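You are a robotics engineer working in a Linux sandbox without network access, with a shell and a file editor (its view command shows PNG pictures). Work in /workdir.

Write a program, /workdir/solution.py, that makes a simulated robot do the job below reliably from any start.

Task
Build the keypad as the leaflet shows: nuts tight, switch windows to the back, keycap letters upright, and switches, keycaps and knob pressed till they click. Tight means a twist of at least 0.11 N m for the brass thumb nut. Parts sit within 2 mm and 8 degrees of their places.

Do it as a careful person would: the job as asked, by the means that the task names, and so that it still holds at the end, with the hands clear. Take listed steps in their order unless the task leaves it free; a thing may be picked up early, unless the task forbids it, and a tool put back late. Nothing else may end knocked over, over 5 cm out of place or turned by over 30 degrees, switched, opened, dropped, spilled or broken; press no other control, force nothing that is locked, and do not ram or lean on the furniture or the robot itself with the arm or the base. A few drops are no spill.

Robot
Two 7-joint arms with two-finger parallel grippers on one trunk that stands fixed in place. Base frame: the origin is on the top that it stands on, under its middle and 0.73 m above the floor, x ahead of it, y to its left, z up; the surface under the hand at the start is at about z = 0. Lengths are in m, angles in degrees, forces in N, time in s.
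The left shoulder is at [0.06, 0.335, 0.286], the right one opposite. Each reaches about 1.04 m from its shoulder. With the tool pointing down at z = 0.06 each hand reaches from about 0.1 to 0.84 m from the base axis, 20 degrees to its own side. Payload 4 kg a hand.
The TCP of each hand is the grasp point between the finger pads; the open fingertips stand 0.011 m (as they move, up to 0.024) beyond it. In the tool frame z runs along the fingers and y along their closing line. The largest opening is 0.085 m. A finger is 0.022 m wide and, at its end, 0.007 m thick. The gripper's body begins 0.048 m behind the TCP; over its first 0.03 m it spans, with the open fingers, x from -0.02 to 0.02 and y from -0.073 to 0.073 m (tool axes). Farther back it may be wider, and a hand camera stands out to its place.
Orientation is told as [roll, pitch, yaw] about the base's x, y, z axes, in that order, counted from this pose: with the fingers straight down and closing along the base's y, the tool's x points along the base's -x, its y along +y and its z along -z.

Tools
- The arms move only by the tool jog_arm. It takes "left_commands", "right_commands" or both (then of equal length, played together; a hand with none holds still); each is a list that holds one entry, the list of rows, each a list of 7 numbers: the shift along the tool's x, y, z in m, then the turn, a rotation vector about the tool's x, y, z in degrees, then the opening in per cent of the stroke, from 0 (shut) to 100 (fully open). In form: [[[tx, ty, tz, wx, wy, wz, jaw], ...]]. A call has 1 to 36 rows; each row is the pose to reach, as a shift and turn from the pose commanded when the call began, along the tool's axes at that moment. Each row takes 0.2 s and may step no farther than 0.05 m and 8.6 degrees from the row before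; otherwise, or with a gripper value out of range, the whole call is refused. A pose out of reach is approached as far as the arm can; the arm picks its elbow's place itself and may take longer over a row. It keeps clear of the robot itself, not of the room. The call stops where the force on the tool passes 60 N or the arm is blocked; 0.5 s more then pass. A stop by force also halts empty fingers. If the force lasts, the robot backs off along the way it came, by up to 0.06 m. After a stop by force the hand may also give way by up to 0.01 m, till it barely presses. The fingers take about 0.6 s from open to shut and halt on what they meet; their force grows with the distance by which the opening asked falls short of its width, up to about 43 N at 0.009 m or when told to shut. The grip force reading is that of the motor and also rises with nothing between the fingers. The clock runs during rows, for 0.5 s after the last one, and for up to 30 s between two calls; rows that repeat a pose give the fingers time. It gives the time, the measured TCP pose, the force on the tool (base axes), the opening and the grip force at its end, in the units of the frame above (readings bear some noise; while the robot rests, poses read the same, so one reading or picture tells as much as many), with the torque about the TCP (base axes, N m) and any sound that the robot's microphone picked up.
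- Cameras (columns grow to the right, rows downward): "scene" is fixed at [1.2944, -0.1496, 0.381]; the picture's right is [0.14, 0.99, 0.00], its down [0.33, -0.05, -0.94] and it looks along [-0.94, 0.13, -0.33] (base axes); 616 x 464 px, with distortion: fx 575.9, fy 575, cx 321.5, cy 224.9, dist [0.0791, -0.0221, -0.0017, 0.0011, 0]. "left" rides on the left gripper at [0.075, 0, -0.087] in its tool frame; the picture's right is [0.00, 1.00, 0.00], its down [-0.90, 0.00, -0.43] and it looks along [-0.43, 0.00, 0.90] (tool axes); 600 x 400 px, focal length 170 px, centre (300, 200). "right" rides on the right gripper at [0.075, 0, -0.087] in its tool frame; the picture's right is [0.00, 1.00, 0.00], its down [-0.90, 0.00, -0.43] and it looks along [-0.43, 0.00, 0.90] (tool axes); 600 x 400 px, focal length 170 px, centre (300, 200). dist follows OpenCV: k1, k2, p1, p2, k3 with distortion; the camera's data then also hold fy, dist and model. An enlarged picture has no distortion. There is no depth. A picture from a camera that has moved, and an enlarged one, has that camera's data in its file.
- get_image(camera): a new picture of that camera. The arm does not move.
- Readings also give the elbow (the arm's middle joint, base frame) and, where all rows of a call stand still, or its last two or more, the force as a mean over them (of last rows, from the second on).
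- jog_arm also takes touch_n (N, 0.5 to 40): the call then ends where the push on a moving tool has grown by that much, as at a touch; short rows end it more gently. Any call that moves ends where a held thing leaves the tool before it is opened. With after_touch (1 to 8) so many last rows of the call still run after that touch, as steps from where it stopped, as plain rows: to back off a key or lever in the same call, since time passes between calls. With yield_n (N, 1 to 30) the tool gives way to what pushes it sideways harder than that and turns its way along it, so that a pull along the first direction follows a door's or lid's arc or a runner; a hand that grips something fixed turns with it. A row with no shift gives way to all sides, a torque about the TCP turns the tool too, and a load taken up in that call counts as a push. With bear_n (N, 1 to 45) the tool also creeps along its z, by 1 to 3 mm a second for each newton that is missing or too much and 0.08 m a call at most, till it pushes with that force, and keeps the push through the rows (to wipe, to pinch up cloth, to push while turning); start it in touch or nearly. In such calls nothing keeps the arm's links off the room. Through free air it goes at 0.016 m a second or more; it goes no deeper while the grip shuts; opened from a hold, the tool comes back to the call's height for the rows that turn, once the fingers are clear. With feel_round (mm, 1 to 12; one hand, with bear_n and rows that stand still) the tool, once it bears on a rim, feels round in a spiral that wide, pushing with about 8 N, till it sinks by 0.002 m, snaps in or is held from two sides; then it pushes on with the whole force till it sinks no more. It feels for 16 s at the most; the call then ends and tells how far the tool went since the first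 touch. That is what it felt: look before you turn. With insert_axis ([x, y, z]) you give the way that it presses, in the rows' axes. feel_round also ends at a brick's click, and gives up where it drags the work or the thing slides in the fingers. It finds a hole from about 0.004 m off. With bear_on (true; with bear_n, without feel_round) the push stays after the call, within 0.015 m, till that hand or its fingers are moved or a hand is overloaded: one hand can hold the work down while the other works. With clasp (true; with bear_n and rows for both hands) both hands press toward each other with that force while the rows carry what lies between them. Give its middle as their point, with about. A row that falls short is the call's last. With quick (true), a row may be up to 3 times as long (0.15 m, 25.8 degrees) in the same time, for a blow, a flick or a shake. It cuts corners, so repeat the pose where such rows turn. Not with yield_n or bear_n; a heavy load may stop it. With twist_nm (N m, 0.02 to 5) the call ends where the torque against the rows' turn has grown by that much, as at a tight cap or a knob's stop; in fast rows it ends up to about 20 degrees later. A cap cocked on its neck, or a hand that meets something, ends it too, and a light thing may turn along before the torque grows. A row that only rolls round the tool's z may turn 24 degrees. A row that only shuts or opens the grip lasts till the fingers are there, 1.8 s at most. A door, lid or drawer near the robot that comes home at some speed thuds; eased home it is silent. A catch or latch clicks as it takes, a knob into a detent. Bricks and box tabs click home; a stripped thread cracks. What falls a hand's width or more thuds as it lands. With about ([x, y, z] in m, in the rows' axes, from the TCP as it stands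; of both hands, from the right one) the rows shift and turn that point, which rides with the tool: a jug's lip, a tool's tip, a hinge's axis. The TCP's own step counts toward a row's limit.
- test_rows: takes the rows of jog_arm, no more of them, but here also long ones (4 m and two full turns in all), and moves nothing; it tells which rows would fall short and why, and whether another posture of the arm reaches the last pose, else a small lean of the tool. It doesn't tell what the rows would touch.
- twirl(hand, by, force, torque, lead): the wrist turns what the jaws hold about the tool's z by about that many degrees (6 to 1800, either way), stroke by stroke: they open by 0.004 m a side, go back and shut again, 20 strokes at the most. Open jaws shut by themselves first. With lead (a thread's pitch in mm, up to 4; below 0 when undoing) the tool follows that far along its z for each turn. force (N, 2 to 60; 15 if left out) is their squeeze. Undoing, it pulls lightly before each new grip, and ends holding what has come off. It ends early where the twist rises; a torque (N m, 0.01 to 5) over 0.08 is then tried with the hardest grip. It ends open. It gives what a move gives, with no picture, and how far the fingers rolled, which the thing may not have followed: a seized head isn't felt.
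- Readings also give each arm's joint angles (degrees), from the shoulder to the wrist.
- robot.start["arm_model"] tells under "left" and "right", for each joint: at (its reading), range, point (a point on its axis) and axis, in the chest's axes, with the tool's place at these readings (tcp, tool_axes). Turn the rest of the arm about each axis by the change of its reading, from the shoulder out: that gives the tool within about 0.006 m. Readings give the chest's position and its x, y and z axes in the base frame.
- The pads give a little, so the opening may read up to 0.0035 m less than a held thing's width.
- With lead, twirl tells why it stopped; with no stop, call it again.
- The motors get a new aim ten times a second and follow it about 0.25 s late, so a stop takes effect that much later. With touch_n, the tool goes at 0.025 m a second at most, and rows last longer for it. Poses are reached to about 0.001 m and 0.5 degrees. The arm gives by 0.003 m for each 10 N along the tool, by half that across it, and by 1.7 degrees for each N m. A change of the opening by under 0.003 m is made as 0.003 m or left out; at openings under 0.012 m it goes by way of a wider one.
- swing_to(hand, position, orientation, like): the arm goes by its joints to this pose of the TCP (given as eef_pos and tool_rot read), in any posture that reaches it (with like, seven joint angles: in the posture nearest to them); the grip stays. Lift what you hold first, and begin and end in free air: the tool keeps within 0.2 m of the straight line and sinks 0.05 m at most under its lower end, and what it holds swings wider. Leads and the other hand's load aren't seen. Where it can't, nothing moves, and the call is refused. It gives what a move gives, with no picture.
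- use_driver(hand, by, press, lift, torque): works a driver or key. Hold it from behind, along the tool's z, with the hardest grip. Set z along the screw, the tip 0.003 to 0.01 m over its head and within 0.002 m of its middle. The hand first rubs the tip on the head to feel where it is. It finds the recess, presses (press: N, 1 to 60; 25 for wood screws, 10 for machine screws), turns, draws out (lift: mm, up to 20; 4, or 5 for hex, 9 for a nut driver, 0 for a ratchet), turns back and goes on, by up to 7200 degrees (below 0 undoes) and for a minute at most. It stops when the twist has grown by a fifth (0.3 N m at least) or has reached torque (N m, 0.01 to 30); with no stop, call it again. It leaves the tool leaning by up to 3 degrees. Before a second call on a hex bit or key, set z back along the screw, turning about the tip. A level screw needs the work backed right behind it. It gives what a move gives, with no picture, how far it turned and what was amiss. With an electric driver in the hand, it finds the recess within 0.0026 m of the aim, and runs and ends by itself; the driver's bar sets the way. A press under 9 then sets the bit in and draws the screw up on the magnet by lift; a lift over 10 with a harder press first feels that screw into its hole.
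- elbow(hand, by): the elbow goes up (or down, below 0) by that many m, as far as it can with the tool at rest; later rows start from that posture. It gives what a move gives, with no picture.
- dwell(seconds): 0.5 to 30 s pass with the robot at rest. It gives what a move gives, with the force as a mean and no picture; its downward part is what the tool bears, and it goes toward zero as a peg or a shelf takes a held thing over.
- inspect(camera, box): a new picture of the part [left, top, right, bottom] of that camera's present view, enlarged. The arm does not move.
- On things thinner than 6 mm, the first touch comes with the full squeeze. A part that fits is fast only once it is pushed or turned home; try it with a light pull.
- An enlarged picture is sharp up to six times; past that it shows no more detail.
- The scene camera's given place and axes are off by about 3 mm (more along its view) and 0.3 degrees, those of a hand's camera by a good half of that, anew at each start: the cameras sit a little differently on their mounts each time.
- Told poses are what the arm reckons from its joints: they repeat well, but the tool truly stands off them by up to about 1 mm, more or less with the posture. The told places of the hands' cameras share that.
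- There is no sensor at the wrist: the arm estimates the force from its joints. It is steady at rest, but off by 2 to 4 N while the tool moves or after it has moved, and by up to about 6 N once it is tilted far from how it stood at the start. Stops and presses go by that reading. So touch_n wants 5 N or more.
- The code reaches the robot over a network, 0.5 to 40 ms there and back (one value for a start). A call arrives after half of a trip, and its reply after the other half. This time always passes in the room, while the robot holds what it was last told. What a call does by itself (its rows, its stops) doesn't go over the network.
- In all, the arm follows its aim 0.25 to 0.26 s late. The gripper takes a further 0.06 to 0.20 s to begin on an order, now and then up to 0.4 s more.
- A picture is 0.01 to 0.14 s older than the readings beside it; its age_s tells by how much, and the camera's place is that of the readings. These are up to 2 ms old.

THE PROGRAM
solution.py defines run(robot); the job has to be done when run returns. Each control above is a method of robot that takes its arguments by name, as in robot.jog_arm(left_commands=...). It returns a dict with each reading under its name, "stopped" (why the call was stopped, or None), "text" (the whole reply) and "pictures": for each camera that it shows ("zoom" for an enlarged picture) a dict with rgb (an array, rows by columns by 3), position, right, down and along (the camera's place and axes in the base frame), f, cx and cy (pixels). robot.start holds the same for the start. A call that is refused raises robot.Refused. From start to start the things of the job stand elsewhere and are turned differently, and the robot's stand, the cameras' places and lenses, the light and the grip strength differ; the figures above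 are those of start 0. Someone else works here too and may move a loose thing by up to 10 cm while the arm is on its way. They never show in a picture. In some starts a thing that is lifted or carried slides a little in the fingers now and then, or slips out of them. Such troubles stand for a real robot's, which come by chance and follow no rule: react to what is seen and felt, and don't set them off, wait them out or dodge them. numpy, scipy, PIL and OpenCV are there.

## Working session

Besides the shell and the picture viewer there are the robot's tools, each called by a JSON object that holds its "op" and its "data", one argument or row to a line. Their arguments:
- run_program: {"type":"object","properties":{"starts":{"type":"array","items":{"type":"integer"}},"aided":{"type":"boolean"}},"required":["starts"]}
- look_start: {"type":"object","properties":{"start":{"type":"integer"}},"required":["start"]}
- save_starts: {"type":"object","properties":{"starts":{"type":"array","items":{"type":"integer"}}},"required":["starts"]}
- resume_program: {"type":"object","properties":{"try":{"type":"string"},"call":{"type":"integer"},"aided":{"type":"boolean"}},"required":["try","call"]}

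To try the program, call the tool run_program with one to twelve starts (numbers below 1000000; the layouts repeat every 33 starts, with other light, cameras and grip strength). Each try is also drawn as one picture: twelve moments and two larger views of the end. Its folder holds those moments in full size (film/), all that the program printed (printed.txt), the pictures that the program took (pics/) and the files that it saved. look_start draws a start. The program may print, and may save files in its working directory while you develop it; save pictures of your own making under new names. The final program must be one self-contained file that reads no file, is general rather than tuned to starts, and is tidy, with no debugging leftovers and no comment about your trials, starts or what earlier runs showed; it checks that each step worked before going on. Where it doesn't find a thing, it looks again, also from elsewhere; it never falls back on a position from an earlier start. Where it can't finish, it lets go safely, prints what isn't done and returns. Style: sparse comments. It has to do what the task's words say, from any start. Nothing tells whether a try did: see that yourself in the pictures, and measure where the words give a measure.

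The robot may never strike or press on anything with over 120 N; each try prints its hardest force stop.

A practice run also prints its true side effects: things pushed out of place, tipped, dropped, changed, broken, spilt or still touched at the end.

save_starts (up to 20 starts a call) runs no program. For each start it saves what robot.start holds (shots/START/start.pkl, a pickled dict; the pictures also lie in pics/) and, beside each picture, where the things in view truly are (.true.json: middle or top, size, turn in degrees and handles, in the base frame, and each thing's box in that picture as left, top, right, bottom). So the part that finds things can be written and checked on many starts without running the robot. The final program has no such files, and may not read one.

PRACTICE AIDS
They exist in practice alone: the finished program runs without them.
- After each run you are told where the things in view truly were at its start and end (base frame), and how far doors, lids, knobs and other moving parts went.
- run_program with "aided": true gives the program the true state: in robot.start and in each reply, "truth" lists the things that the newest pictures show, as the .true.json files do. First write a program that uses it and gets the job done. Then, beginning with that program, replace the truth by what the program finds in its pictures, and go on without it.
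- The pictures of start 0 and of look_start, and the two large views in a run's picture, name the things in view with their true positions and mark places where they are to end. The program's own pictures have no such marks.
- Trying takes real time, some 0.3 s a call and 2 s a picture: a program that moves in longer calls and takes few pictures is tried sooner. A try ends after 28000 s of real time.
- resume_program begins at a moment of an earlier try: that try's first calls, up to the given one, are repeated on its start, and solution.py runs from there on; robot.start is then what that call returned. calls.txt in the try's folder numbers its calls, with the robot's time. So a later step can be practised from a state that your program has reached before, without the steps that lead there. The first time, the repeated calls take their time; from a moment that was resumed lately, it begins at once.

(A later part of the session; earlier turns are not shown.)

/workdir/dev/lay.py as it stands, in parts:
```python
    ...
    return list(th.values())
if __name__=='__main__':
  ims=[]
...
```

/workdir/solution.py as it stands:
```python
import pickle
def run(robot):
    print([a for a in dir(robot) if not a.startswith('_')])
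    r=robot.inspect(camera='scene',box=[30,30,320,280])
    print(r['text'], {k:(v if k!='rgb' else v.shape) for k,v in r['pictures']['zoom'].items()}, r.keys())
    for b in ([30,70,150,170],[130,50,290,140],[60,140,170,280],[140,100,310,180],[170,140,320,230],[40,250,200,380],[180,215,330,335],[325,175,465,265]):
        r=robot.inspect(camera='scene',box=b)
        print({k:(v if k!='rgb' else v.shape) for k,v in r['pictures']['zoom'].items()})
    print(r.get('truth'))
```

```bash
cd /workdir && ls -R runs/003_start2 | head -60; cut -c1-1500 runs/003_start2/printed.txt | head -40; cat runs/003_start2/calls.txt
cat > dev/mont.py <<'E'
import sys,cv2,numpy as np
def mont(ims,out='/tmp/m.png',cols=3,size=None,labels=None):
    ims=[cv2.imread(i) if isinstance(i,str) else i for i in ims]
    if size: ims=[cv2.resize(i,None,fx=size/max(i.shape[:2]),fy=size/max(i.shape[:2]),interpolation=cv2.INTER_AREA) for i in ims]
    h=max(i.shape[0] for i in ims);w=max(i.shape[1] for i in ims)
    cols=min(cols,len(ims))
    M=np.zeros((h*((len(ims)+cols-1)//cols),w*cols,3),np.uint8)
    for k,i in enumerate(ims):
        if i.ndim==2: i=cv2.cvtColor(i,cv2.COLOR_GRAY2BGR)
        M[k//cols*h:k//cols*h+i.shape[0],k%cols*w:k%cols*w+i.shape[1]]=i
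        if labels:
            cv2.putText(M,labels[k],(k%cols*w+3,k//cols*h+14),0,.45,(0,0,0),3);cv2.putText(M,labels[k],(k%cols*w+3,k//cols*h+14),0,.45,(0,255,255),1)
    cv2.imwrite(out,M)
if __name__=='__main__':
    f=sys.argv[3:]
    mont(f,cols=int(sys.argv[1]),size=int(sys.argv[2]) or None,labels=[x.split('/')[-1][:-4] for x in f])
E
python3 dev/mont.py 3 0 runs/003_start2/pics/*zoom*.png
```

```text
runs/003_start2:
calls.txt
film
film.png
pics
printed.txt
solution.py

runs/003_start2/film:
00_0s.png
01_0s.png
02_0s.png
03_0s.png
04_0s.png
05_0s.png
06_0s.png
07_0s.png
08_0s.png
09_0s.png
10_0s.png
11_0s.png

runs/003_start2/pics:
000_left.json
000_left.png
000_right.json
000_right.png
000_scene.json
000_scene.png
001_zoom.json
001_zoom.png
002_zoom.json
002_zoom.png
003_zoom.json
003_zoom.png
004_zoom.json
004_zoom.png
005_zoom.json
005_zoom.png
006_zoom.json
006_zoom.png
007_zoom.json
007_zoom.png
008_zoom.json
008_zoom.png
009_zoom.json
009_zoom.png
['Refused', 'start']
1.86 times; it has an f, cx and cy of its own {'position': array([1.0779, 0.5852, 0.6679]), 'right': array([-0.7445,  0.6676,  0.    ]), 'down': array([ 0.3911,  0.4362, -0.8104]), 'along': array([-0.541 , -0.6034, -0.5859]), 'f': 1167.3, 'cx': 576.3, 'cy': 359.3, 'age_s': 0.043, 'rgb': (462, 616, 3)} dict_keys(['stopped', 'text', '1.86 times; it has an f, cx and cy of its own', 'truth', 'pictures'])
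{'position': array([1.0779, 0.5852, 0.6679]), 'right': array([-0.7445,  0.6676,  0.    ]), 'down': array([ 0.3911,  0.4362, -0.8104]), 'along': array([-0.541 , -0.6034, -0.5859]), 'f': 2917.3, 'cx': 1369.1, 'cy': 712.2, 'age_s': 0.02, 'rgb': (462, 616, 3)}
{'position': array([1.0779, 0.5852, 0.6679]), 'right': array([-0.7445,  0.6676,  0.    ]), 'down': array([ 0.3911,  0.4362, -0.8104]), 'along': array([-0.541 , -0.6034, -0.5859]), 'f': 2438.9, 'cx': 737.7, 'cy': 732.0, 'age_s': 0.03, 'rgb': (462, 616, 3)}
{'position': array([1.0779, 0.5852, 0.6679]), 'right': array([-0.7445,  0.6676,  0.    ]), 'down': array([ 0.3911,  0.4362, -0.8104]), 'along': array([-0.541 , -0.6034, -0.5859]), 'f': 2081.0, 'cx': 985.7, 'cy': 279.6, 'age_s': 0.04, 'rgb': (462, 616, 3)}
{'position': array([1.0779, 0.5852, 0.6679]), 'right': array([-0.7445,  0.6676,  0.    ]), 'down': array([ 0.3911,  0.4362, -0.8104]), 'along': array([-0.541 , -0.6034, -0.5859]), 'f': 2290.8, 'cx': 657.9, 'cy': 539.4, 'age_s': 0.026, 'rgb': (462, 616, 3)}
{'position': array([1.0779, 0.5852, 0.6679]), 'right': array([-0.7445,  0.6676,  0.    ]), 'down': array([ 0.3911,  0.4362, -0.8104]), 'along': array([-0.541 , -0.6034, -0.5859]), 'f': 2588.8, 'cx': 622.1, 'cy': 395.2, 'age_s': 0.036, 'rgb': (462, 616, 3)}
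{'position': array([1.0779, 0.5852, 0.6679]), 'right': array([-0.7445,  0.6676,  0.    ]), 'down': array([ 0.3911,  0.4362, -0.8104]), 'along': array([-0.541 , -0.6034, -0.5859]), 'f': 2242.0, 'cx': 1019.3, 'cy': -89.3, 'age_s': 0.023, 'rgb': (462, 616, 3)}
{'position': array([1.0779, 0.5852, 0.6679]), 'right': array([-0.7445,  0.6676,  0.    ]), 'down': array([ 0.3911,  0.4362, -0.8104]), 'along': array([-0.541 , -0.6034, -0.5859]), 'f': 2418.3, 'cx': 563.0, 'cy': 38.2, 'age_s': 0.043, 'rgb': (462, 616, 3)}
{'position': array([1.0779, 0.5852, 0.6679]), 'right': array([-0.7445,  0.6676,  0.    ]), 'down': array([ 0.3911,  0.4362, -0.8104]), 'along': array([-0.541 , -0.6034, -0.5859]), 'f': 2778.0, 'cx': -15.5, 'cy': 252.5, 'age_s': 0.029, 'rgb': (462, 616, 3)}
[{'name': 'keypad base', 'centre': [0.617, -0.121, 0.016], 'size': [0.18, 0.056, 0.031], 'yaw': 164.0, 'tilt': 0, 'foot_top_z': [0.0, 0.031]}, {'name': 'keypad circuit board', 'centre': [0.639, -0.017, 0.01], 'size': [0.176, 0.052, 0.02], 'yaw': -176.0, 'tilt': 0, 'foot_top_z': [0.0, 0.02]}, {'name': 'switch plate', 'centre': [0.828, -0.14, 0.019], 'size': [0.176, 0.052, 0.005], 'yaw': 178.0, 'tilt': 0, 'foot_top_z': [0.016, 0.021]}, {'name': 'brass thumb nut', 'centre': [0.841, 0.073, 0.006], 'size': [0.016, 0.015, 0.012], 'yaw': -5.0, 'tilt': 0, 'foot_top_z': [0.0, 0.012]}, {'name': 'brass thumb nut', 'centre': [0.623, 0.087, 0.006], 'size': [0.016, 0.015, 0.012], 'yaw': 3.0, 'tilt': 0, 'foot_top_z': [0.0, 0.012]}, {'name': 'yellow key switch', 'centre': [0.376, -0.156, 0.009], 'size': [0.016, 0.016, 0.018], 'yaw': -8.0, 'tilt': 0, 'foot_top_z': [0.0, 0.018]}, {'name': 'red key switch', 'centre': [0.239, 0.116, 0.009], 'size': [0.016, 0.016, 0.018], 'yaw': 20.0, 'tilt': 0, 'foot_top_z': [0.0, 0.018]}, {'name': 'green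 key switch', 'centre': [0.523, 0.126, 0.009], 'size': [0.016, 0.016, 0.018], 'yaw': -41.0, 'tilt': 0, 'foot_top_z': [0.0, 0.018]}, {'name': 'blue key switch', 'centre': [0.5, 0.013, 0.009], 'size': [0.016, 0.016, 0.018], 'yaw': 118.0, 'tilt': 0, 'foot_top_z': [0.0, 0.018]}, {'name': 'purple key switch', 'centre': [0.483, -0.111, 0.009], 'size': [0.016, 0.016, 0.018], 'yaw': 65.0, 'tilt': 0, 'foot_top_z': [0.0, 0.018]}, {'name': 'yellow keycap', 'centre': [0.617
1 0.0 s inspect
2 0.1 s inspect
3 0.1 s inspect
4 0.1 s inspect
5 0.1 s inspect
6 0.1 s inspect
7 0.1 s inspect
8 0.1 s inspect
9 0.2 s inspect
```

View /tmp/m.png

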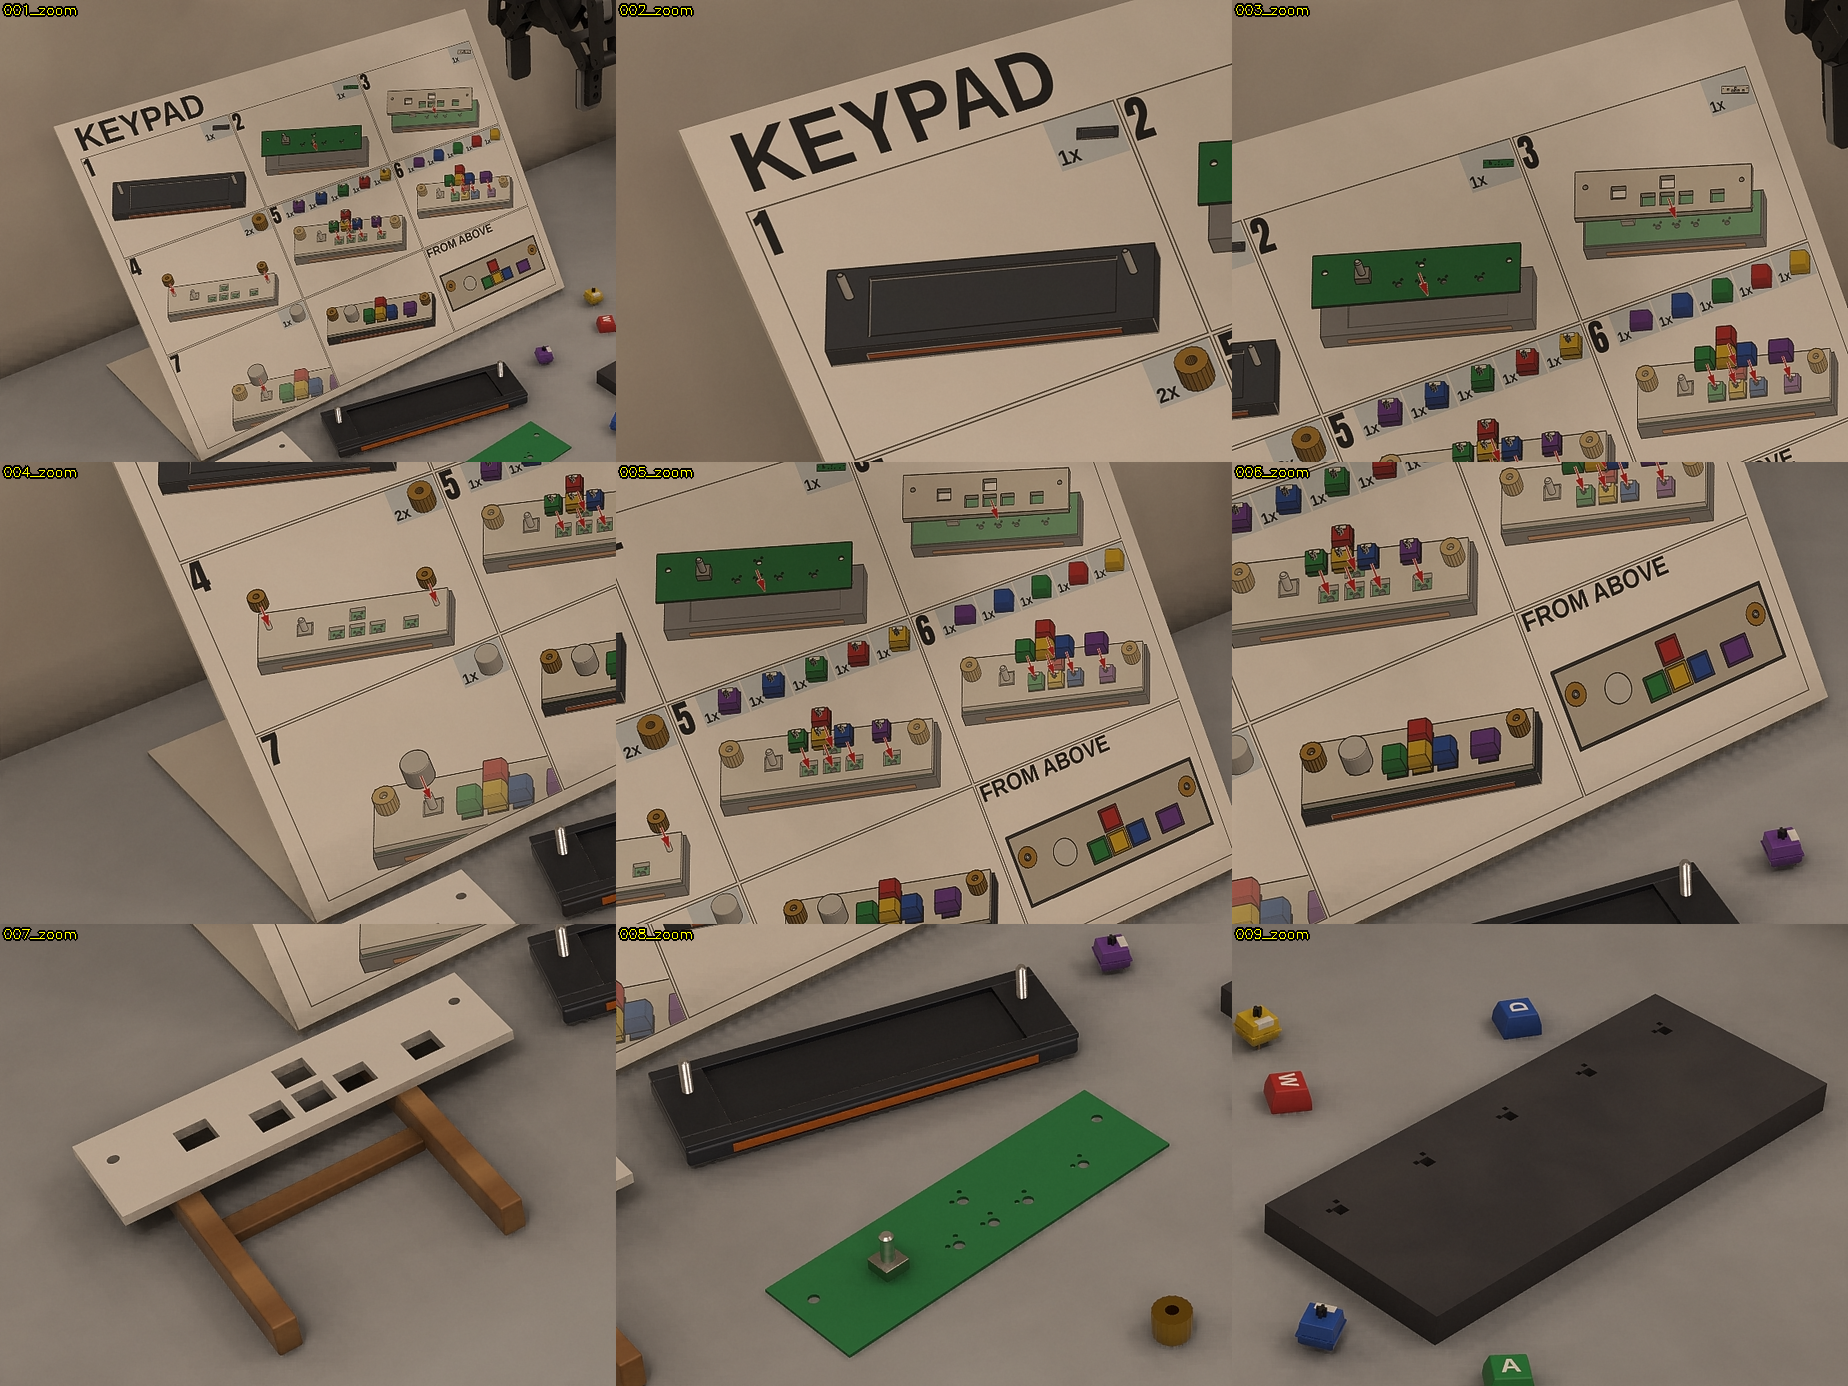

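```bash
cd /workdir && cat > dev/xlib.py <<'E'
import numpy as np, time, pickle, cv2
from scipy.spatial.transform import Rotation as Rot
R0=np.diag([-1.,1,-1])
def Rrpy(r): return Rot.from_euler('xyz',r,degrees=True).as_matrix()@R0
def down(yaw,pitch=0,roll=0): return Rrpy([roll,pitch,yaw])
def proj(c,P):
    d=np.atleast_2d(P)-c['position']; z=d@c['along']
    return np.stack([c['cx']+c['f']*(d@c['right'])/z,c['cy']+c['f']*(d@c['down'])/z],-1)
class X:
    def __init__(s,robot):
        s.r=robot; s.st=dict(robot.start); s.jaw={h:min(100,s.st[h+'_gripper_width']/.085*100) for h in('left','right')}; s.log=[]
    def pose(s,h): return np.array(s.st[h+'_eef_pos']),Rrpy(s.st[h+'_tool_rot'])
    def call(s,name,**k):
        t=time.time(); r=getattr(s.r,name)(**k); s.dt=time.time()-t
        s.st.update({a:b for a,b in r.items() if a!='pictures'}); s.last=r; return r
    def show(s,h,tag=''):
        r=s.st
        extra=[l for l in s.last['text'].split('\n') if not l.startswith(('left_','right_','chest','clock'))]
        print(tag,'t',r['clock'],'p',r[h+'_eef_pos'],r[h+'_tool_rot'],'F',r[h+'_contact_force'],'T',r[h+'_ft_torque'],'w',r[h+'_gripper_width'],r[h+'_grasp_force'],'|',s.last['stopped'],extra,'dt %.1f'%s.dt,list(s.last.get('pictures',{})))
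    def move(s,h,p=None,R=None,jaw=None,step=.04,hold=0,**k):
        p0,Ra=s.pose(h)
        if p is None:p=p0
        if R is None:R=Ra
        if jaw is not None: s.jaw[h]=jaw
        d=Ra.T@(np.array(p)-p0); w=Rot.from_matrix(Ra.T@R).as_rotvec(degrees=True)
        n=int(max(1,np.ceil(np.linalg.norm(d)/step),np.ceil(np.linalg.norm(w)/8)))
        rows=[[*(d*i/n),*(w*i/n),s.jaw[h]] for i in list(range(1,n+1))+[n]*hold]
        return s.call('jog_arm',**{h+'_commands':[[list(map(float,r)) for r in rows]]},**k)
    def grip(s,h,w,n=1):
        s.jaw[h]=w/.085*100
        return s.call('jog_arm',**{h+'_commands':[[[0,0,0,0,0,0,s.jaw[h]]]*n]})
    def cam(s,h):
        p,R=s.pose(h); a=np.radians(25.5)
        return dict(position=p+R@[.0757,0,-.087],right=R@[0,1,0],down=R@[-np.cos(a),0,-np.sin(a)],along=R@[-np.sin(a),0,np.cos(a)],f=169.8,cx=300,cy=200)
    def zoom(s,h,P,z=6,tag=''):
        u,v=proj(s.cam(h),np.array(P))[0]; w,hh=300/z,200/z
        u=np.clip(round(u),w,600-w);v=np.clip(round(v),hh,400-hh)
        t=time.time();r=s.r.inspect(camera=h,box=[float(u-w),float(v-hh),float(u+w),float(v+hh)])
        c=r['pictures']['zoom']; s.log.append(dict(c,tag=tag,hand=h,pose=s.pose(h),w=s.st[h+'_gripper_width'],truth=r.get('truth')));s.pt=time.time()-t
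        return c
    def pic(s,h,tag=''):
        t=time.time();r=s.r.get_image(camera=h);c=r['pictures'][h];s.pt=time.time()-t
        s.log.append(dict(c,tag=tag,hand=h,pose=s.pose(h) if h!='scene' else None,truth=r.get('truth')));return c
    def save(s): pickle.dump(s.log,open('log.pkl','wb'))
E
cat > dev/exp.sh <<'E'
cat /workdir/dev/xlib.py - > /workdir/solution.py
E
bash dev/exp.sh <<'E'
def run(robot):
    x=X(robot);h='left'
    T={t['name']:t for t in robot.start['truth']}
    x.pic(h,'full');print(x.pt)
    def tour(name,zs=.05,z=6,yaws=(0,90,-90),top=True):
        t=T[name];c=np.array(t['centre']);y0=(t['yaw']+45)%90-45
        for dy in yaws:
            R=down(y0+dy)
            x.move(h,[c[0],c[1],zs],R);x.show(h,name)
            x.move(h,[c[0],c[1],zs],R);x.show(h,name);print(x.st[h+'_joint angles'])
            x.zoom(h,c,z,name)
            if top:
                x.move(h,np.array([c[0],c[1],zs])-R[:,0]*.0757,R,hold=1)
                x.zoom(h,c,z,name);print(x.pt)
    print(robot.test_rows(left_commands=[[[0,0,0,0,0,170,100]]])['text'])
    print(robot.test_rows(left_commands=[[[0,0,0,0,0,-170,100]]]))
    print(robot.test_rows(left_commands=[[[-.5,0,0,0,0,0,100]]])['text'])
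    tour('blue key switch',yaws=(0,90,180),zs=.04)
    tour('green keycap',yaws=(180,90,0),zs=.04)
    tour('volume knob',yaws=(0,90),zs=.04)
    tour('brass thumb nut',yaws=(90,0),zs=.04)
    tour('yellow keycap',yaws=(0,),zs=.04)
    tour('purple keycap',yaws=(0,90),zs=.04)
    x.move(h,[.4,.1,.2])
    for w in (.085,.05,.03,.016,0):
        x.grip(h,w);x.show(h);x.zoom(h,x.pose(h)[0],3,'fingers')
    x.pic(h,'full')
    x.save()
E
```

```text
(no output)
```

{"op": "run_program", "data": {
  "starts": [2],
  "aided": true
}}

```text
start 2: the program ran to its end; ended at 65 s after 81 calls; force stops 0; side effects: none; picture: runs/004_start2/film.png
truly, at the start (base frame, m): keypad base middle [0.617, -0.121, 0.016], turned 164.0 degrees; keypad circuit board middle [0.639, -0.017, 0.01], turned -176.0 degrees; switch plate middle [0.828, -0.14, 0.019], turned 178.0 degrees; brass thumb nut middle [0.841, 0.073, 0.006], turned -5.0 degrees; brass thumb nut middle [0.623, 0.087, 0.006], turned 3.0 degrees; yellow key switch middle [0.376, -0.156, 0.009], turned -8.0 degrees; red key switch middle [0.239, 0.116, 0.009], turned 20.0 degrees; green key switch middle [0.523, 0.126, 0.009], turned -41.0 degrees; blue key switch middle [0.5, 0.013, 0.009], turned 118.0 degrees; purple key switch middle [0.483, -0.111, 0.009], turned 65.0 degrees; yellow keycap middle [0.617, 0.158, 0.005], turned -2.0 degrees; red keycap middle [0.397, -0.114, 0.005], turned 58.0 degrees; green keycap middle [0.465, 0.078, 0.005], turned 141.0 degrees; blue keycap middle [0.281, -0.089, 0.005], turned -118.0 degrees; purple keycap middle [0.295, 0.158, 0.005], turned 91.0 degrees; volume knob middle [0.566, 0.125, 0.008], turned 64.0 degrees
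truly, at the end (base frame, m): keypad base middle [0.617, -0.121, 0.016], turned 164.0 degrees; keypad circuit board middle [0.639, -0.017, 0.01], turned -176.0 degrees; switch plate middle [0.828, -0.14, 0.019], turned 178.0 degrees; brass thumb nut middle [0.841, 0.073, 0.006], turned -5.0 degrees; brass thumb nut middle [0.623, 0.087, 0.006], turned 3.0 degrees; yellow key switch middle [0.376, -0.156, 0.009], turned -8.0 degrees; red key switch middle [0.239, 0.116, 0.009], turned 20.0 degrees; green key switch middle [0.523, 0.126, 0.009], turned -41.0 degrees; blue key switch middle [0.556, 0.071, 0.008], turned 121.0 degrees; purple key switch middle [0.483, -0.111, 0.009], turned 65.0 degrees; yellow keycap middle [0.617, 0.158, 0.005], turned -2.0 degrees; red keycap middle [0.397, -0.114, 0.005], turned 58.0 degrees; green keycap middle [0.465, 0.078, 0.005], turned 141.0 degrees; blue keycap middle [0.281, -0.089, 0.005], turned -118.0 degrees; purple keycap middle [0.295, 0.158, 0.005], turned 91.0 degrees; volume knob middle [0.566, 0.125, 0.008], turned 64.0 degrees
a turn about the tool's z of: [50.0, -360.0]"] dt 0.3 []
[8.5, 60.6, -33.5, 66.5, 33.6, 61.7, 132.9]
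0.29554128646850586
yellow keycap t 45.8 p [0.6163, 0.1584, 0.041] [0.0, -0.1, -1.8] F [-2.6, 1.3, -0.2] T [-0.25, -0.36, -0.04] w 0.0851 0.1 | None ["left joints allow a turn about the tool's z of: [40.0, -360.0]"] dt 0.6 []
yellow keycap t 46.5 p [0.6173, 0.1575, 0.0394] [0.0, 0.0, -1.8] F [-2.1, 1.5, 0.3] T [-0.35, -0.28, -0.08] w 0.0851 0.1 | None ["left joints allow a turn about the tool's z of: [40.0, -360.0]"] dt 0.5 []
[0.1, 58.2, -34.8, 74.0, 34.8, 58.4, 141.5]
0.2509784698486328
purple keycap t 50.9 p [0.2956, 0.1565, 0.041] [-0.1, 0.0, 1.2] F [-1.4, -1.2, -1.4] T [-0.07, -0.16, -0.07] w 0.0851 0.0 | None ["left joints allow a turn about the tool's z of: [110.0, -360.0]"] dt 1.4 []
purple keycap t 51.6 p [0.2948, 0.1584, 0.0393] [-0.1, 0.0, 1.1] F [-1.9, -0.9, -1.2] T [-0.04, -0.25, 0.01] w 0.0851 0.0 | None ["left joints allow a turn about the tool's z of: [110.0, -360.0]"] dt 0.5 []
[15.8, 32.8, -26.6, 134.4, 42.8, 20.8, 99.4]
0.27399110794067383
purple keycap t 56.4 p [0.2949, 0.158, 0.0398] [0.0, 0.1, 91.2] F [-1.8, 0.7, 0.2] T [-0.19, -0.29, -0.11] w 0.0851 0.1 | None ["left joints allow a turn about the tool's z of: [200.0, -300.0]"] dt 1.2 []
purple keycap t 57.1 p [0.2942, 0.1577, 0.0401] [0.0, 0.1, 91.1] F [-1.4, 0.8, 0.2] T [-0.23, -0.2, -0.2] w 0.0851 0.1 | None ["left joints allow a turn about the tool's z of: [200.0, -300.0]"] dt 0.5 []
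[31.9, 29.6, -5.4, 134.9, 9.4, 15.7, 43.2]
0.25840258598327637
 t 60.7 p [0.399, 0.0983, 0.1995] [0.0, 0.0, 91.0] F [-1.8, 1.8, 0.2] T [-0.35, -0.08, 0.01] w 0.0851 0.1 | None ["left joints allow a turn about the tool's z of: [190.0, -300.0]"] dt 0.3 []
 t 61.9 p [0.3989, 0.0983, 0.1995] [0.0, 0.0, 91.0] F [-1.8, 1.9, 0.0] T [-0.37, -0.09, -0.01] w 0.0504 0.1 | None ["left joints allow a turn about the tool's z of: [190.0, -300.0]"] dt 0.5 []
 t 62.8 p [0.399, 0.0983, 0.1995] [0.0, 0.0, 91.0] F [-1.8, 1.8, 0.0] T [-0.35, -0.09, 0.02] w 0.0304 0.2 | None ["left joints allow a turn about the tool's z of: [190.0, -300.0]"] dt 0.4 []
 t 63.7 p [0.399, 0.0983, 0.1995] [0.0, 0.0, 91.0] F [-1.8, 1.8, 0.0] T [-0.35, -0.1, 0.01] w 0.0165 0.1 | None ["left joints allow a turn about the tool's z of: [190.0, -300.0]"] dt 0.4 []
 t 64.6 p [0.3989, 0.0983, 0.1995] [0.0, 0.0, 91.0] F [-1.7, 1.8, 0.0] T [-0.35, -0.09, 0.0] w 0.0 31.3 | None ["left joints allow a turn about the tool's z of: [190.0, -300.0]"] dt 0.5 []
```

```bash
cd /workdir; d=$(ls -d runs/* | tail -1); ls $d; ls $d/pics | wc -l; cut -c1-600 $d/printed.txt | awk 'NR<30 || NR>60'; df -h /workdir | tail -1
```

```text
calls.txt
film
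film.png
log.pkl
pics
printed.txt
solution.py
72
0.34247803688049316
left hand would fall short: row 1 (row 1: joint 6, 7 at its end (1 is at the shoulder); short by 0.001 m and 90.0 degrees; another posture of the arm reaches the last pose)
{'stopped': None, 'text': 'every row is in reach', 'every row is in reach': '', 'truth': [{'name': 'keypad base', 'centre': [0.617, -0.121, 0.016], 'size': [0.18, 0.056, 0.031], 'yaw': 164.0, 'tilt': 0, 'foot_top_z': [0.0, 0.031]}, {'name': 'keypad circuit board', 'centre': [0.639, -0.017, 0.01], 'size': [0.176, 0.052, 0.02], 'yaw': -176.0, 'tilt': 0, 'foot_top_z': [0.0, 0.02]}, {'name': 'switch plate', 'centre': [0.828, -0.14, 0.019], 'size': [0.176, 0.052, 0.005], 'yaw': 178.0, 'tilt': 0, 'foot_top_z': [0.016, 0.021]}, {'name': 'brass thumb nut', 'centre': [0.841, 0.073, 0.006], 'size': [0.0
left hand would fall short: row 1 (row 1: joint 4, 6 at its end (1 is at the shoulder); short by 0.257 m and 0.0 degrees; no clear posture reaches the last pose from here)
blue key switch t 3.1 p [0.5005, 0.0134, 0.0403] [-0.2, -0.1, 28.1] F [-2.4, -0.6, -0.2] T [0.03, -0.38, -0.03] w 0.0851 0.1 | None ["left joints allow a turn about the tool's z of: [100.0, -330.0]"] dt 1.5 []
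blue key switch t 4.5 p [0.5001, 0.0127, 0.0393] [0.3, 0.1, 28.1] F [-1.4, -0.3, -0.5] T [-0.1, -0.08, 0.03] w 0.0851 0.0 | None ["left joints allow a turn about the tool's z of: [100.0, -330.0]"] dt 0.6 []
[22.6, 51.3, -23.5, 84.1, 24.1, 49.8, 98.0]
0.4140815734863281
blue key switch t 8.6 p [0.4993, 0.0132, 0.04] [0.1, 0.4, 118.1] F [-1.7, 0.5, -0.5] T [-0.12, -0.3, -0.01] w 0.0851 0.2 | None ["left joints allow a turn about the tool's z of: [190.0, -250.0]"] dt 1.3 []
blue key switch t 9.3 p [0.5009, 0.0128, 0.0398] [-0.2, -0.2, 117.9] F [-2.1, 1.1, -0.2] T [-0.26, -0.31, 0.0] w 0.0851 0.1 | None ["left joints allow a turn about the tool's z of: [190.0, -240.0]"] dt 0.3 []
[35.8, 48.4, 0.0, 84.9, 0.4, 46.8, 26.0]
0.2670717239379883
blue key switch t 13.3 p [0.5006, 0.0118, 0.0397] [-0.3, -0.1, -151.9] F [-1.5, 0.3, 0.4] T [-0.04, -0.07, 0.01] w 0.0851 0.0 | None ["left joints allow a turn about the tool's z of: [280.0, -150.0]"] dt 1.3 []
blue key switch t 14.0 p [0.5001, 0.0138, 0.0406] [0.2, 0.0, -152.0] F [-1.7, -0.1, 0.1] T [-0.06, -0.25, -0.09] w 0.0851 0.0 | None ["left joints allow a turn about the tool's z of: [280.0, -160.0]"] dt 0.5 []
[49.2, 49.6, 23.9, 86.1, -24.2, 49.3, -44.9]
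0.28093409538269043
green keycap t 17.5 p [0.4652, 0.0789, 0.0397] [0.1, 0.1, 140.7] F [-1.8, 1.5, -1.4] T [-0.33, -0.28, 0.06] w 0.0851 0.0 | None ["left joints allow a turn about the tool's z of: [220.0, -240.0]"] dt 1.1 []
green keycap t 18.2 p [0.4656, 0.0782, 0.0398] [0.1, 0.2, 141.3] F [-1.3, 1.1, -1.7] T [-0.25, -0.27, 0.02] w 0.0851 0.1 | None ["left joints allow a turn about the tool's z of: [220.0, -230.0]"] dt 0.3 []
[35.1, 42.2, 5.4, 99.9, -6.1, 38.0, 12.4]
0.44554972648620605
green keycap t 22.3 p [0.4655, 0.0785, 0.0403] [0.0, -0.2, 51.1] F [-1.7, -0.4, 0.4] T [0.1, -0.16, -0.03] w 0.0851 0.2 | None ["left joints allow a turn about the tool's z of: [130.0, -330.0]"] dt 1.3 []
green keycap t 23.0 p [0.4647, 0.0779, 0.0402] [-0.1, -0.2, 51.3] F [-1.6, -0.3, 0.5] T [0.13, -0.23, -0.02] w 0.0851 0.1 | None ["left joints allow a turn about the tool's z of: [130.0, -330.0]"] dt 0.3 []
[18.9, 44.4, -20.3, 99.2, 22.3, 40.3, 77.7]
0.3014063835144043
green keycap t 27.0 p [0.4644, 0.078, 0.0401] [0.1, 0.2, -39.2] F [-2.1, 0.8, 0.4] T [-0.07, -0.36, -0.06] w 0.0851 0.1 | None ["left joints allow a turn about the tool's z of: [40.0, -360.0]"] dt 1.2 []
green keycap t 27.7 p [0.4649, 0.0779, 0.0401] [0.1, 0.1, -39.1] F [-2.2, 0.9, 0.0] T [-0.07, -0.29, -0.07] w 0.0851 0.1 | None ["left joints allow a turn about the tool's z of: [40.0, -360.0]"] dt 0.5 []
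[6.0, 51.2, -42.8, 98.3, 44.6, 49.1, 150.0]
0.28595995903015137
volume knob t 29.9 p [0.5656, 0.1256, 0.0402] [-0.3, -0.1, -26.0] F [-1.3, -0.7, -1.8] T [0.04, -0.2, 0.03] w 0.0851 0.0 | None ["left joints allow a turn about the tool's z of: [30.0, -360.0]"] dt 0.5 []
 t 64.6 p [0.3989, 0.0983, 0.1995] [0.0, 0.0, 91.0] F [-1.7, 1.8, 0.0] T [-0.35, -0.09, 0.0] w 0.0 31.3 | None ["left joints allow a turn about the tool's z of: [190.0, -300.0]"] dt 0.5 []
/dev/vda        252G  1.5G   80G   2% /
```

```bash
cd /workdir && d=$(ls -d runs/* | tail -1); python3 - <<E
import sys;sys.path.insert(0,'dev')
from mont import *
import pickle
L=pickle.load(open('$d/log.pkl','rb'))
print([(i,c['tag'],c['rgb'].shape,c['f']) for i,c in enumerate(L)][:4])
mont([c['rgb'][50:350,150:450,::-1] for c in L[1:27]],cols=6,labels=[str(i) for i in range(1,27)])
mont([c['rgb'][...,::-1] for c in L[27:]],out='/tmp/n.png',cols=3)
E
```

```text
[(0, 'full', (400, 600, 3), 169.8), (1, 'blue key switch', (400, 600, 3), 1018.6), (2, 'blue key switch', (400, 600, 3), 1018.6), (3, 'blue key switch', (400, 600, 3), 1018.6)]
```

View /tmp/m.png

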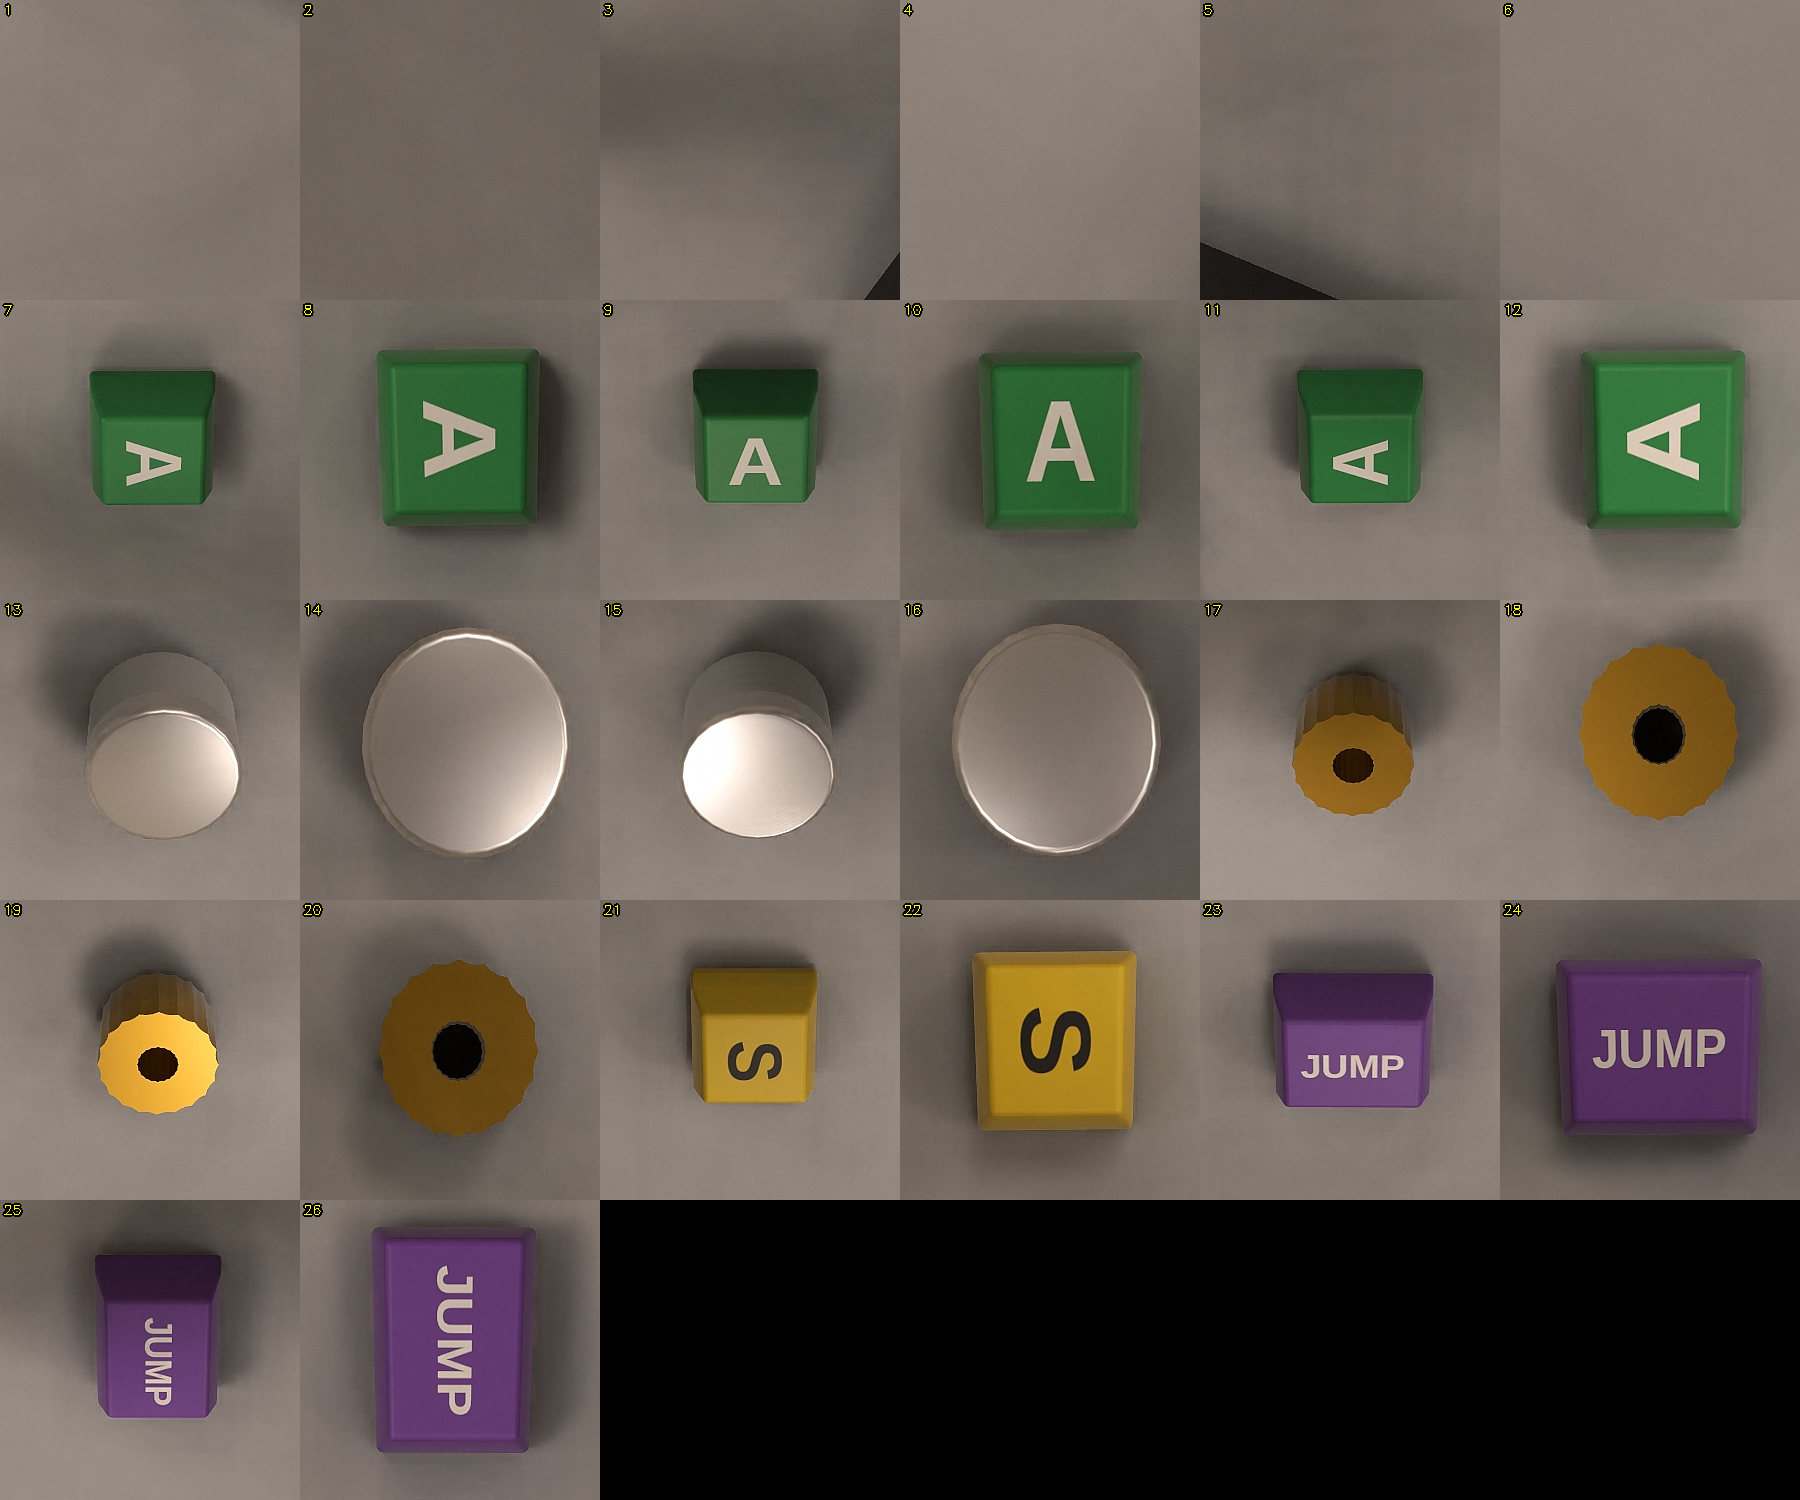

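View /tmp/n.png

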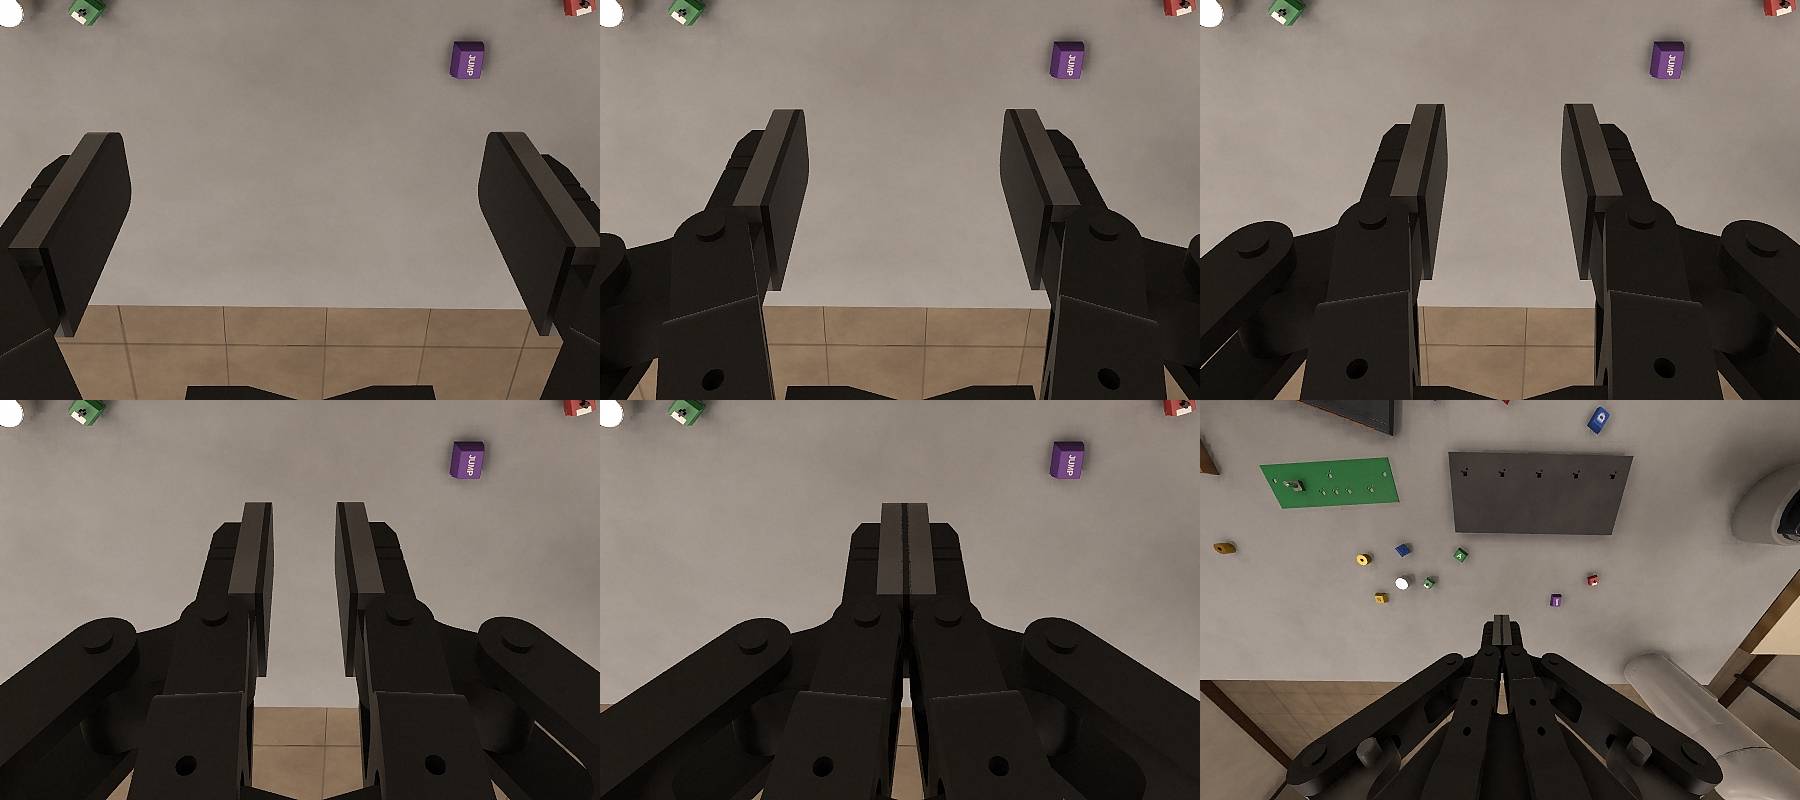

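```bash
cd /workdir && cp runs/004_start2/log.pkl dev/geo1.pkl && bash dev/exp.sh <<'E'
def run(robot):
    x=X(robot);h='left'
    T={t['name']:t for t in robot.start['truth']}
    def tour(name,zs=.05,z=6,yaws=(0,90,-90),off=(0,0,0),top=True,obl=True):
        t=T[name];c=np.array(t['centre'])
        x.move(h,[c[0],c[1],.07]);x.pic(h,'full');T.update({t['name']:t for t in x.log[-1]['truth']})
        t=T[name];c=np.array(t['centre'])+Rot.from_euler('z',t['yaw'],degrees=True).apply(off);y0=(t['yaw']+45)%90-45
        for dy in yaws:
            R=down(y0+dy)
            if obl:
                x.move(h,[c[0],c[1],zs],R,hold=2)
                x.zoom(h,c,z,name)
            if top:
                x.move(h,np.array([c[0],c[1],zs])-R[:,0]*.0757,R,hold=2)
                x.zoom(h,c,z,name)
    x.move('right',[.3,-.35,.3])
    tour('green key switch',yaws=(0,45,90,180,270),zs=.035)
    tour('keypad base',yaws=(270,180,90,0),zs=.06,z=2)
    tour('keypad base',yaws=(0,90,180),zs=.05,z=4,off=(.075,0,0))
    tour('keypad base',yaws=(180,90),zs=.05,z=4,off=(-.075,0,0))
    tour('switch plate',yaws=(90,180),zs=.06,z=2)
    for o in (-.06,0,.06): tour('switch plate',yaws=(180,),zs=.05,z=4,off=(o,0,0))
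    tour('switch plate',yaws=(90,0),zs=.06,z=2)
    tour('keypad circuit board',yaws=(0,90),zs=.06,z=2)
    for o in (-.06,0,.06): tour('keypad circuit board',yaws=(0,),zs=.05,z=4,off=(o,0,-.005))
    x.move(h,[.35,.1,.1],down(90))
    x.move(h,[.35,.1,.1],down(180));x.grip(h,.02)
    x.move('right',[.35,-.15,.15],down(-90));x.move('right',[.35,-.15,.15],down(-90,40),hold=2);x.show('right')
    x.move('right',[.35,-.15,.15],down(0));x.move('right',[.35,-.1,.2],down(90,-55),hold=2);x.show('right')
    for y in (180,90,0):
        x.move(h,[.35,.1,.1],down(y),hold=2);x.pic('right','hand');x.log[-1]['other']=x.pose(h)
        x.pic('scene','hand');x.log[-1]['other']=x.pose(h)
    x.save()
E
```

```text
(no output)
```

{"op": "run_program", "data": {
  "starts": [6],
  "aided": true
}}

```text
start 6: the program ran to its end; ended at 147 s after 147 calls; force stops 0; side effects: none; picture: runs/005_start6/film.png
truly, at the start (base frame, m): keypad base middle [0.24, 0.149, 0.016], turned 165.0 degrees; keypad circuit board middle [0.284, 0.342, 0.01], turned -82.0 degrees; switch plate middle [0.428, 0.339, 0.019], turned -81.0 degrees; brass thumb nut middle [0.089, 0.187, 0.006], turned 84.0 degrees; brass thumb nut middle [0.428, 0.148, 0.006], turned -151.0 degrees; yellow key switch middle [0.452, 0.036, 0.009], turned -29.0 degrees; red key switch middle [0.184, -0.312, 0.009], turned 8.0 degrees; green key switch middle [0.316, 0.028, 0.009], turned 62.0 degrees; blue key switch middle [0.442, -0.219, 0.009], turned -8.0 degrees; purple key switch middle [0.425, 0.09, 0.009], turned 95.0 degrees; yellow keycap middle [0.106, 0.04, 0.005], turned -169.0 degrees; red keycap middle [0.453, -0.068, 0.005], turned 86.0 degrees; green keycap middle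 [0.151, 0.034, 0.005], turned 40.0 degrees; blue keycap middle [0.137, -0.105, 0.005], turned -20.0 degrees; purple keycap middle [0.226, -0.09, 0.005], turned 145.0 degrees; volume knob middle [0.103, 0.233, 0.008], turned 82.0 degrees
truly, at the end (base frame, m): keypad base middle [0.24, 0.149, 0.016], turned 165.0 degrees; keypad circuit board middle [0.284, 0.342, 0.01], turned -82.0 degrees; switch plate middle [0.428, 0.339, 0.019], turned -81.0 degrees; brass thumb nut middle [0.089, 0.187, 0.006], turned 84.0 degrees; brass thumb nut middle [0.428, 0.148, 0.006], turned -151.0 degrees; yellow key switch middle [0.452, 0.036, 0.009], turned -29.0 degrees; red key switch middle [0.184, -0.312, 0.009], turned 8.0 degrees; green key switch middle [0.316, 0.028, 0.009], turned 62.0 degrees; purple key switch middle [0.425, 0.09, 0.009], turned 95.0 degrees; yellow keycap middle [0.106, 0.04, 0.005], turned -169.0 degrees; red keycap middle [0.453, -0.068, 0.005], turned 86.0 degrees; green keycap middle [0.151, 0.034, 0.005], turned 40.0 degrees; blue keycap middle [0.137, -0.105, 0.005], turned -20.0 degrees; purple keycap middle [0.226, -0.09, 0.005], turned 145.0 degrees; volume knob middle [0.103, 0.233, 0.008], turned 82.0 degrees; black parts block middle [0.291, -0.102, 0.007], turned -93.0 degrees
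 t 131.8 p [0.3497, -0.1502, 0.1508] [0.2, 40.0, -89.7] F [-0.1, 1.1, 0.4] T [-0.26, -0.09, -0.04] w 0.0853 0.0 | None ["right joints allow a turn about the tool's z of: [330.0, -170.0]"] dt 1.0 []
 t 139.4 p [0.3501, -0.1001, 0.1998] [-0.2, -55.1, 89.6] F [1.2, 0.6, 0.2] T [-0.22, -0.17, 0.06] w 0.0853 0.1 | None ["right joints allow a turn about the tool's z of: [360.0, 0.0]"] dt 2.1 []
```

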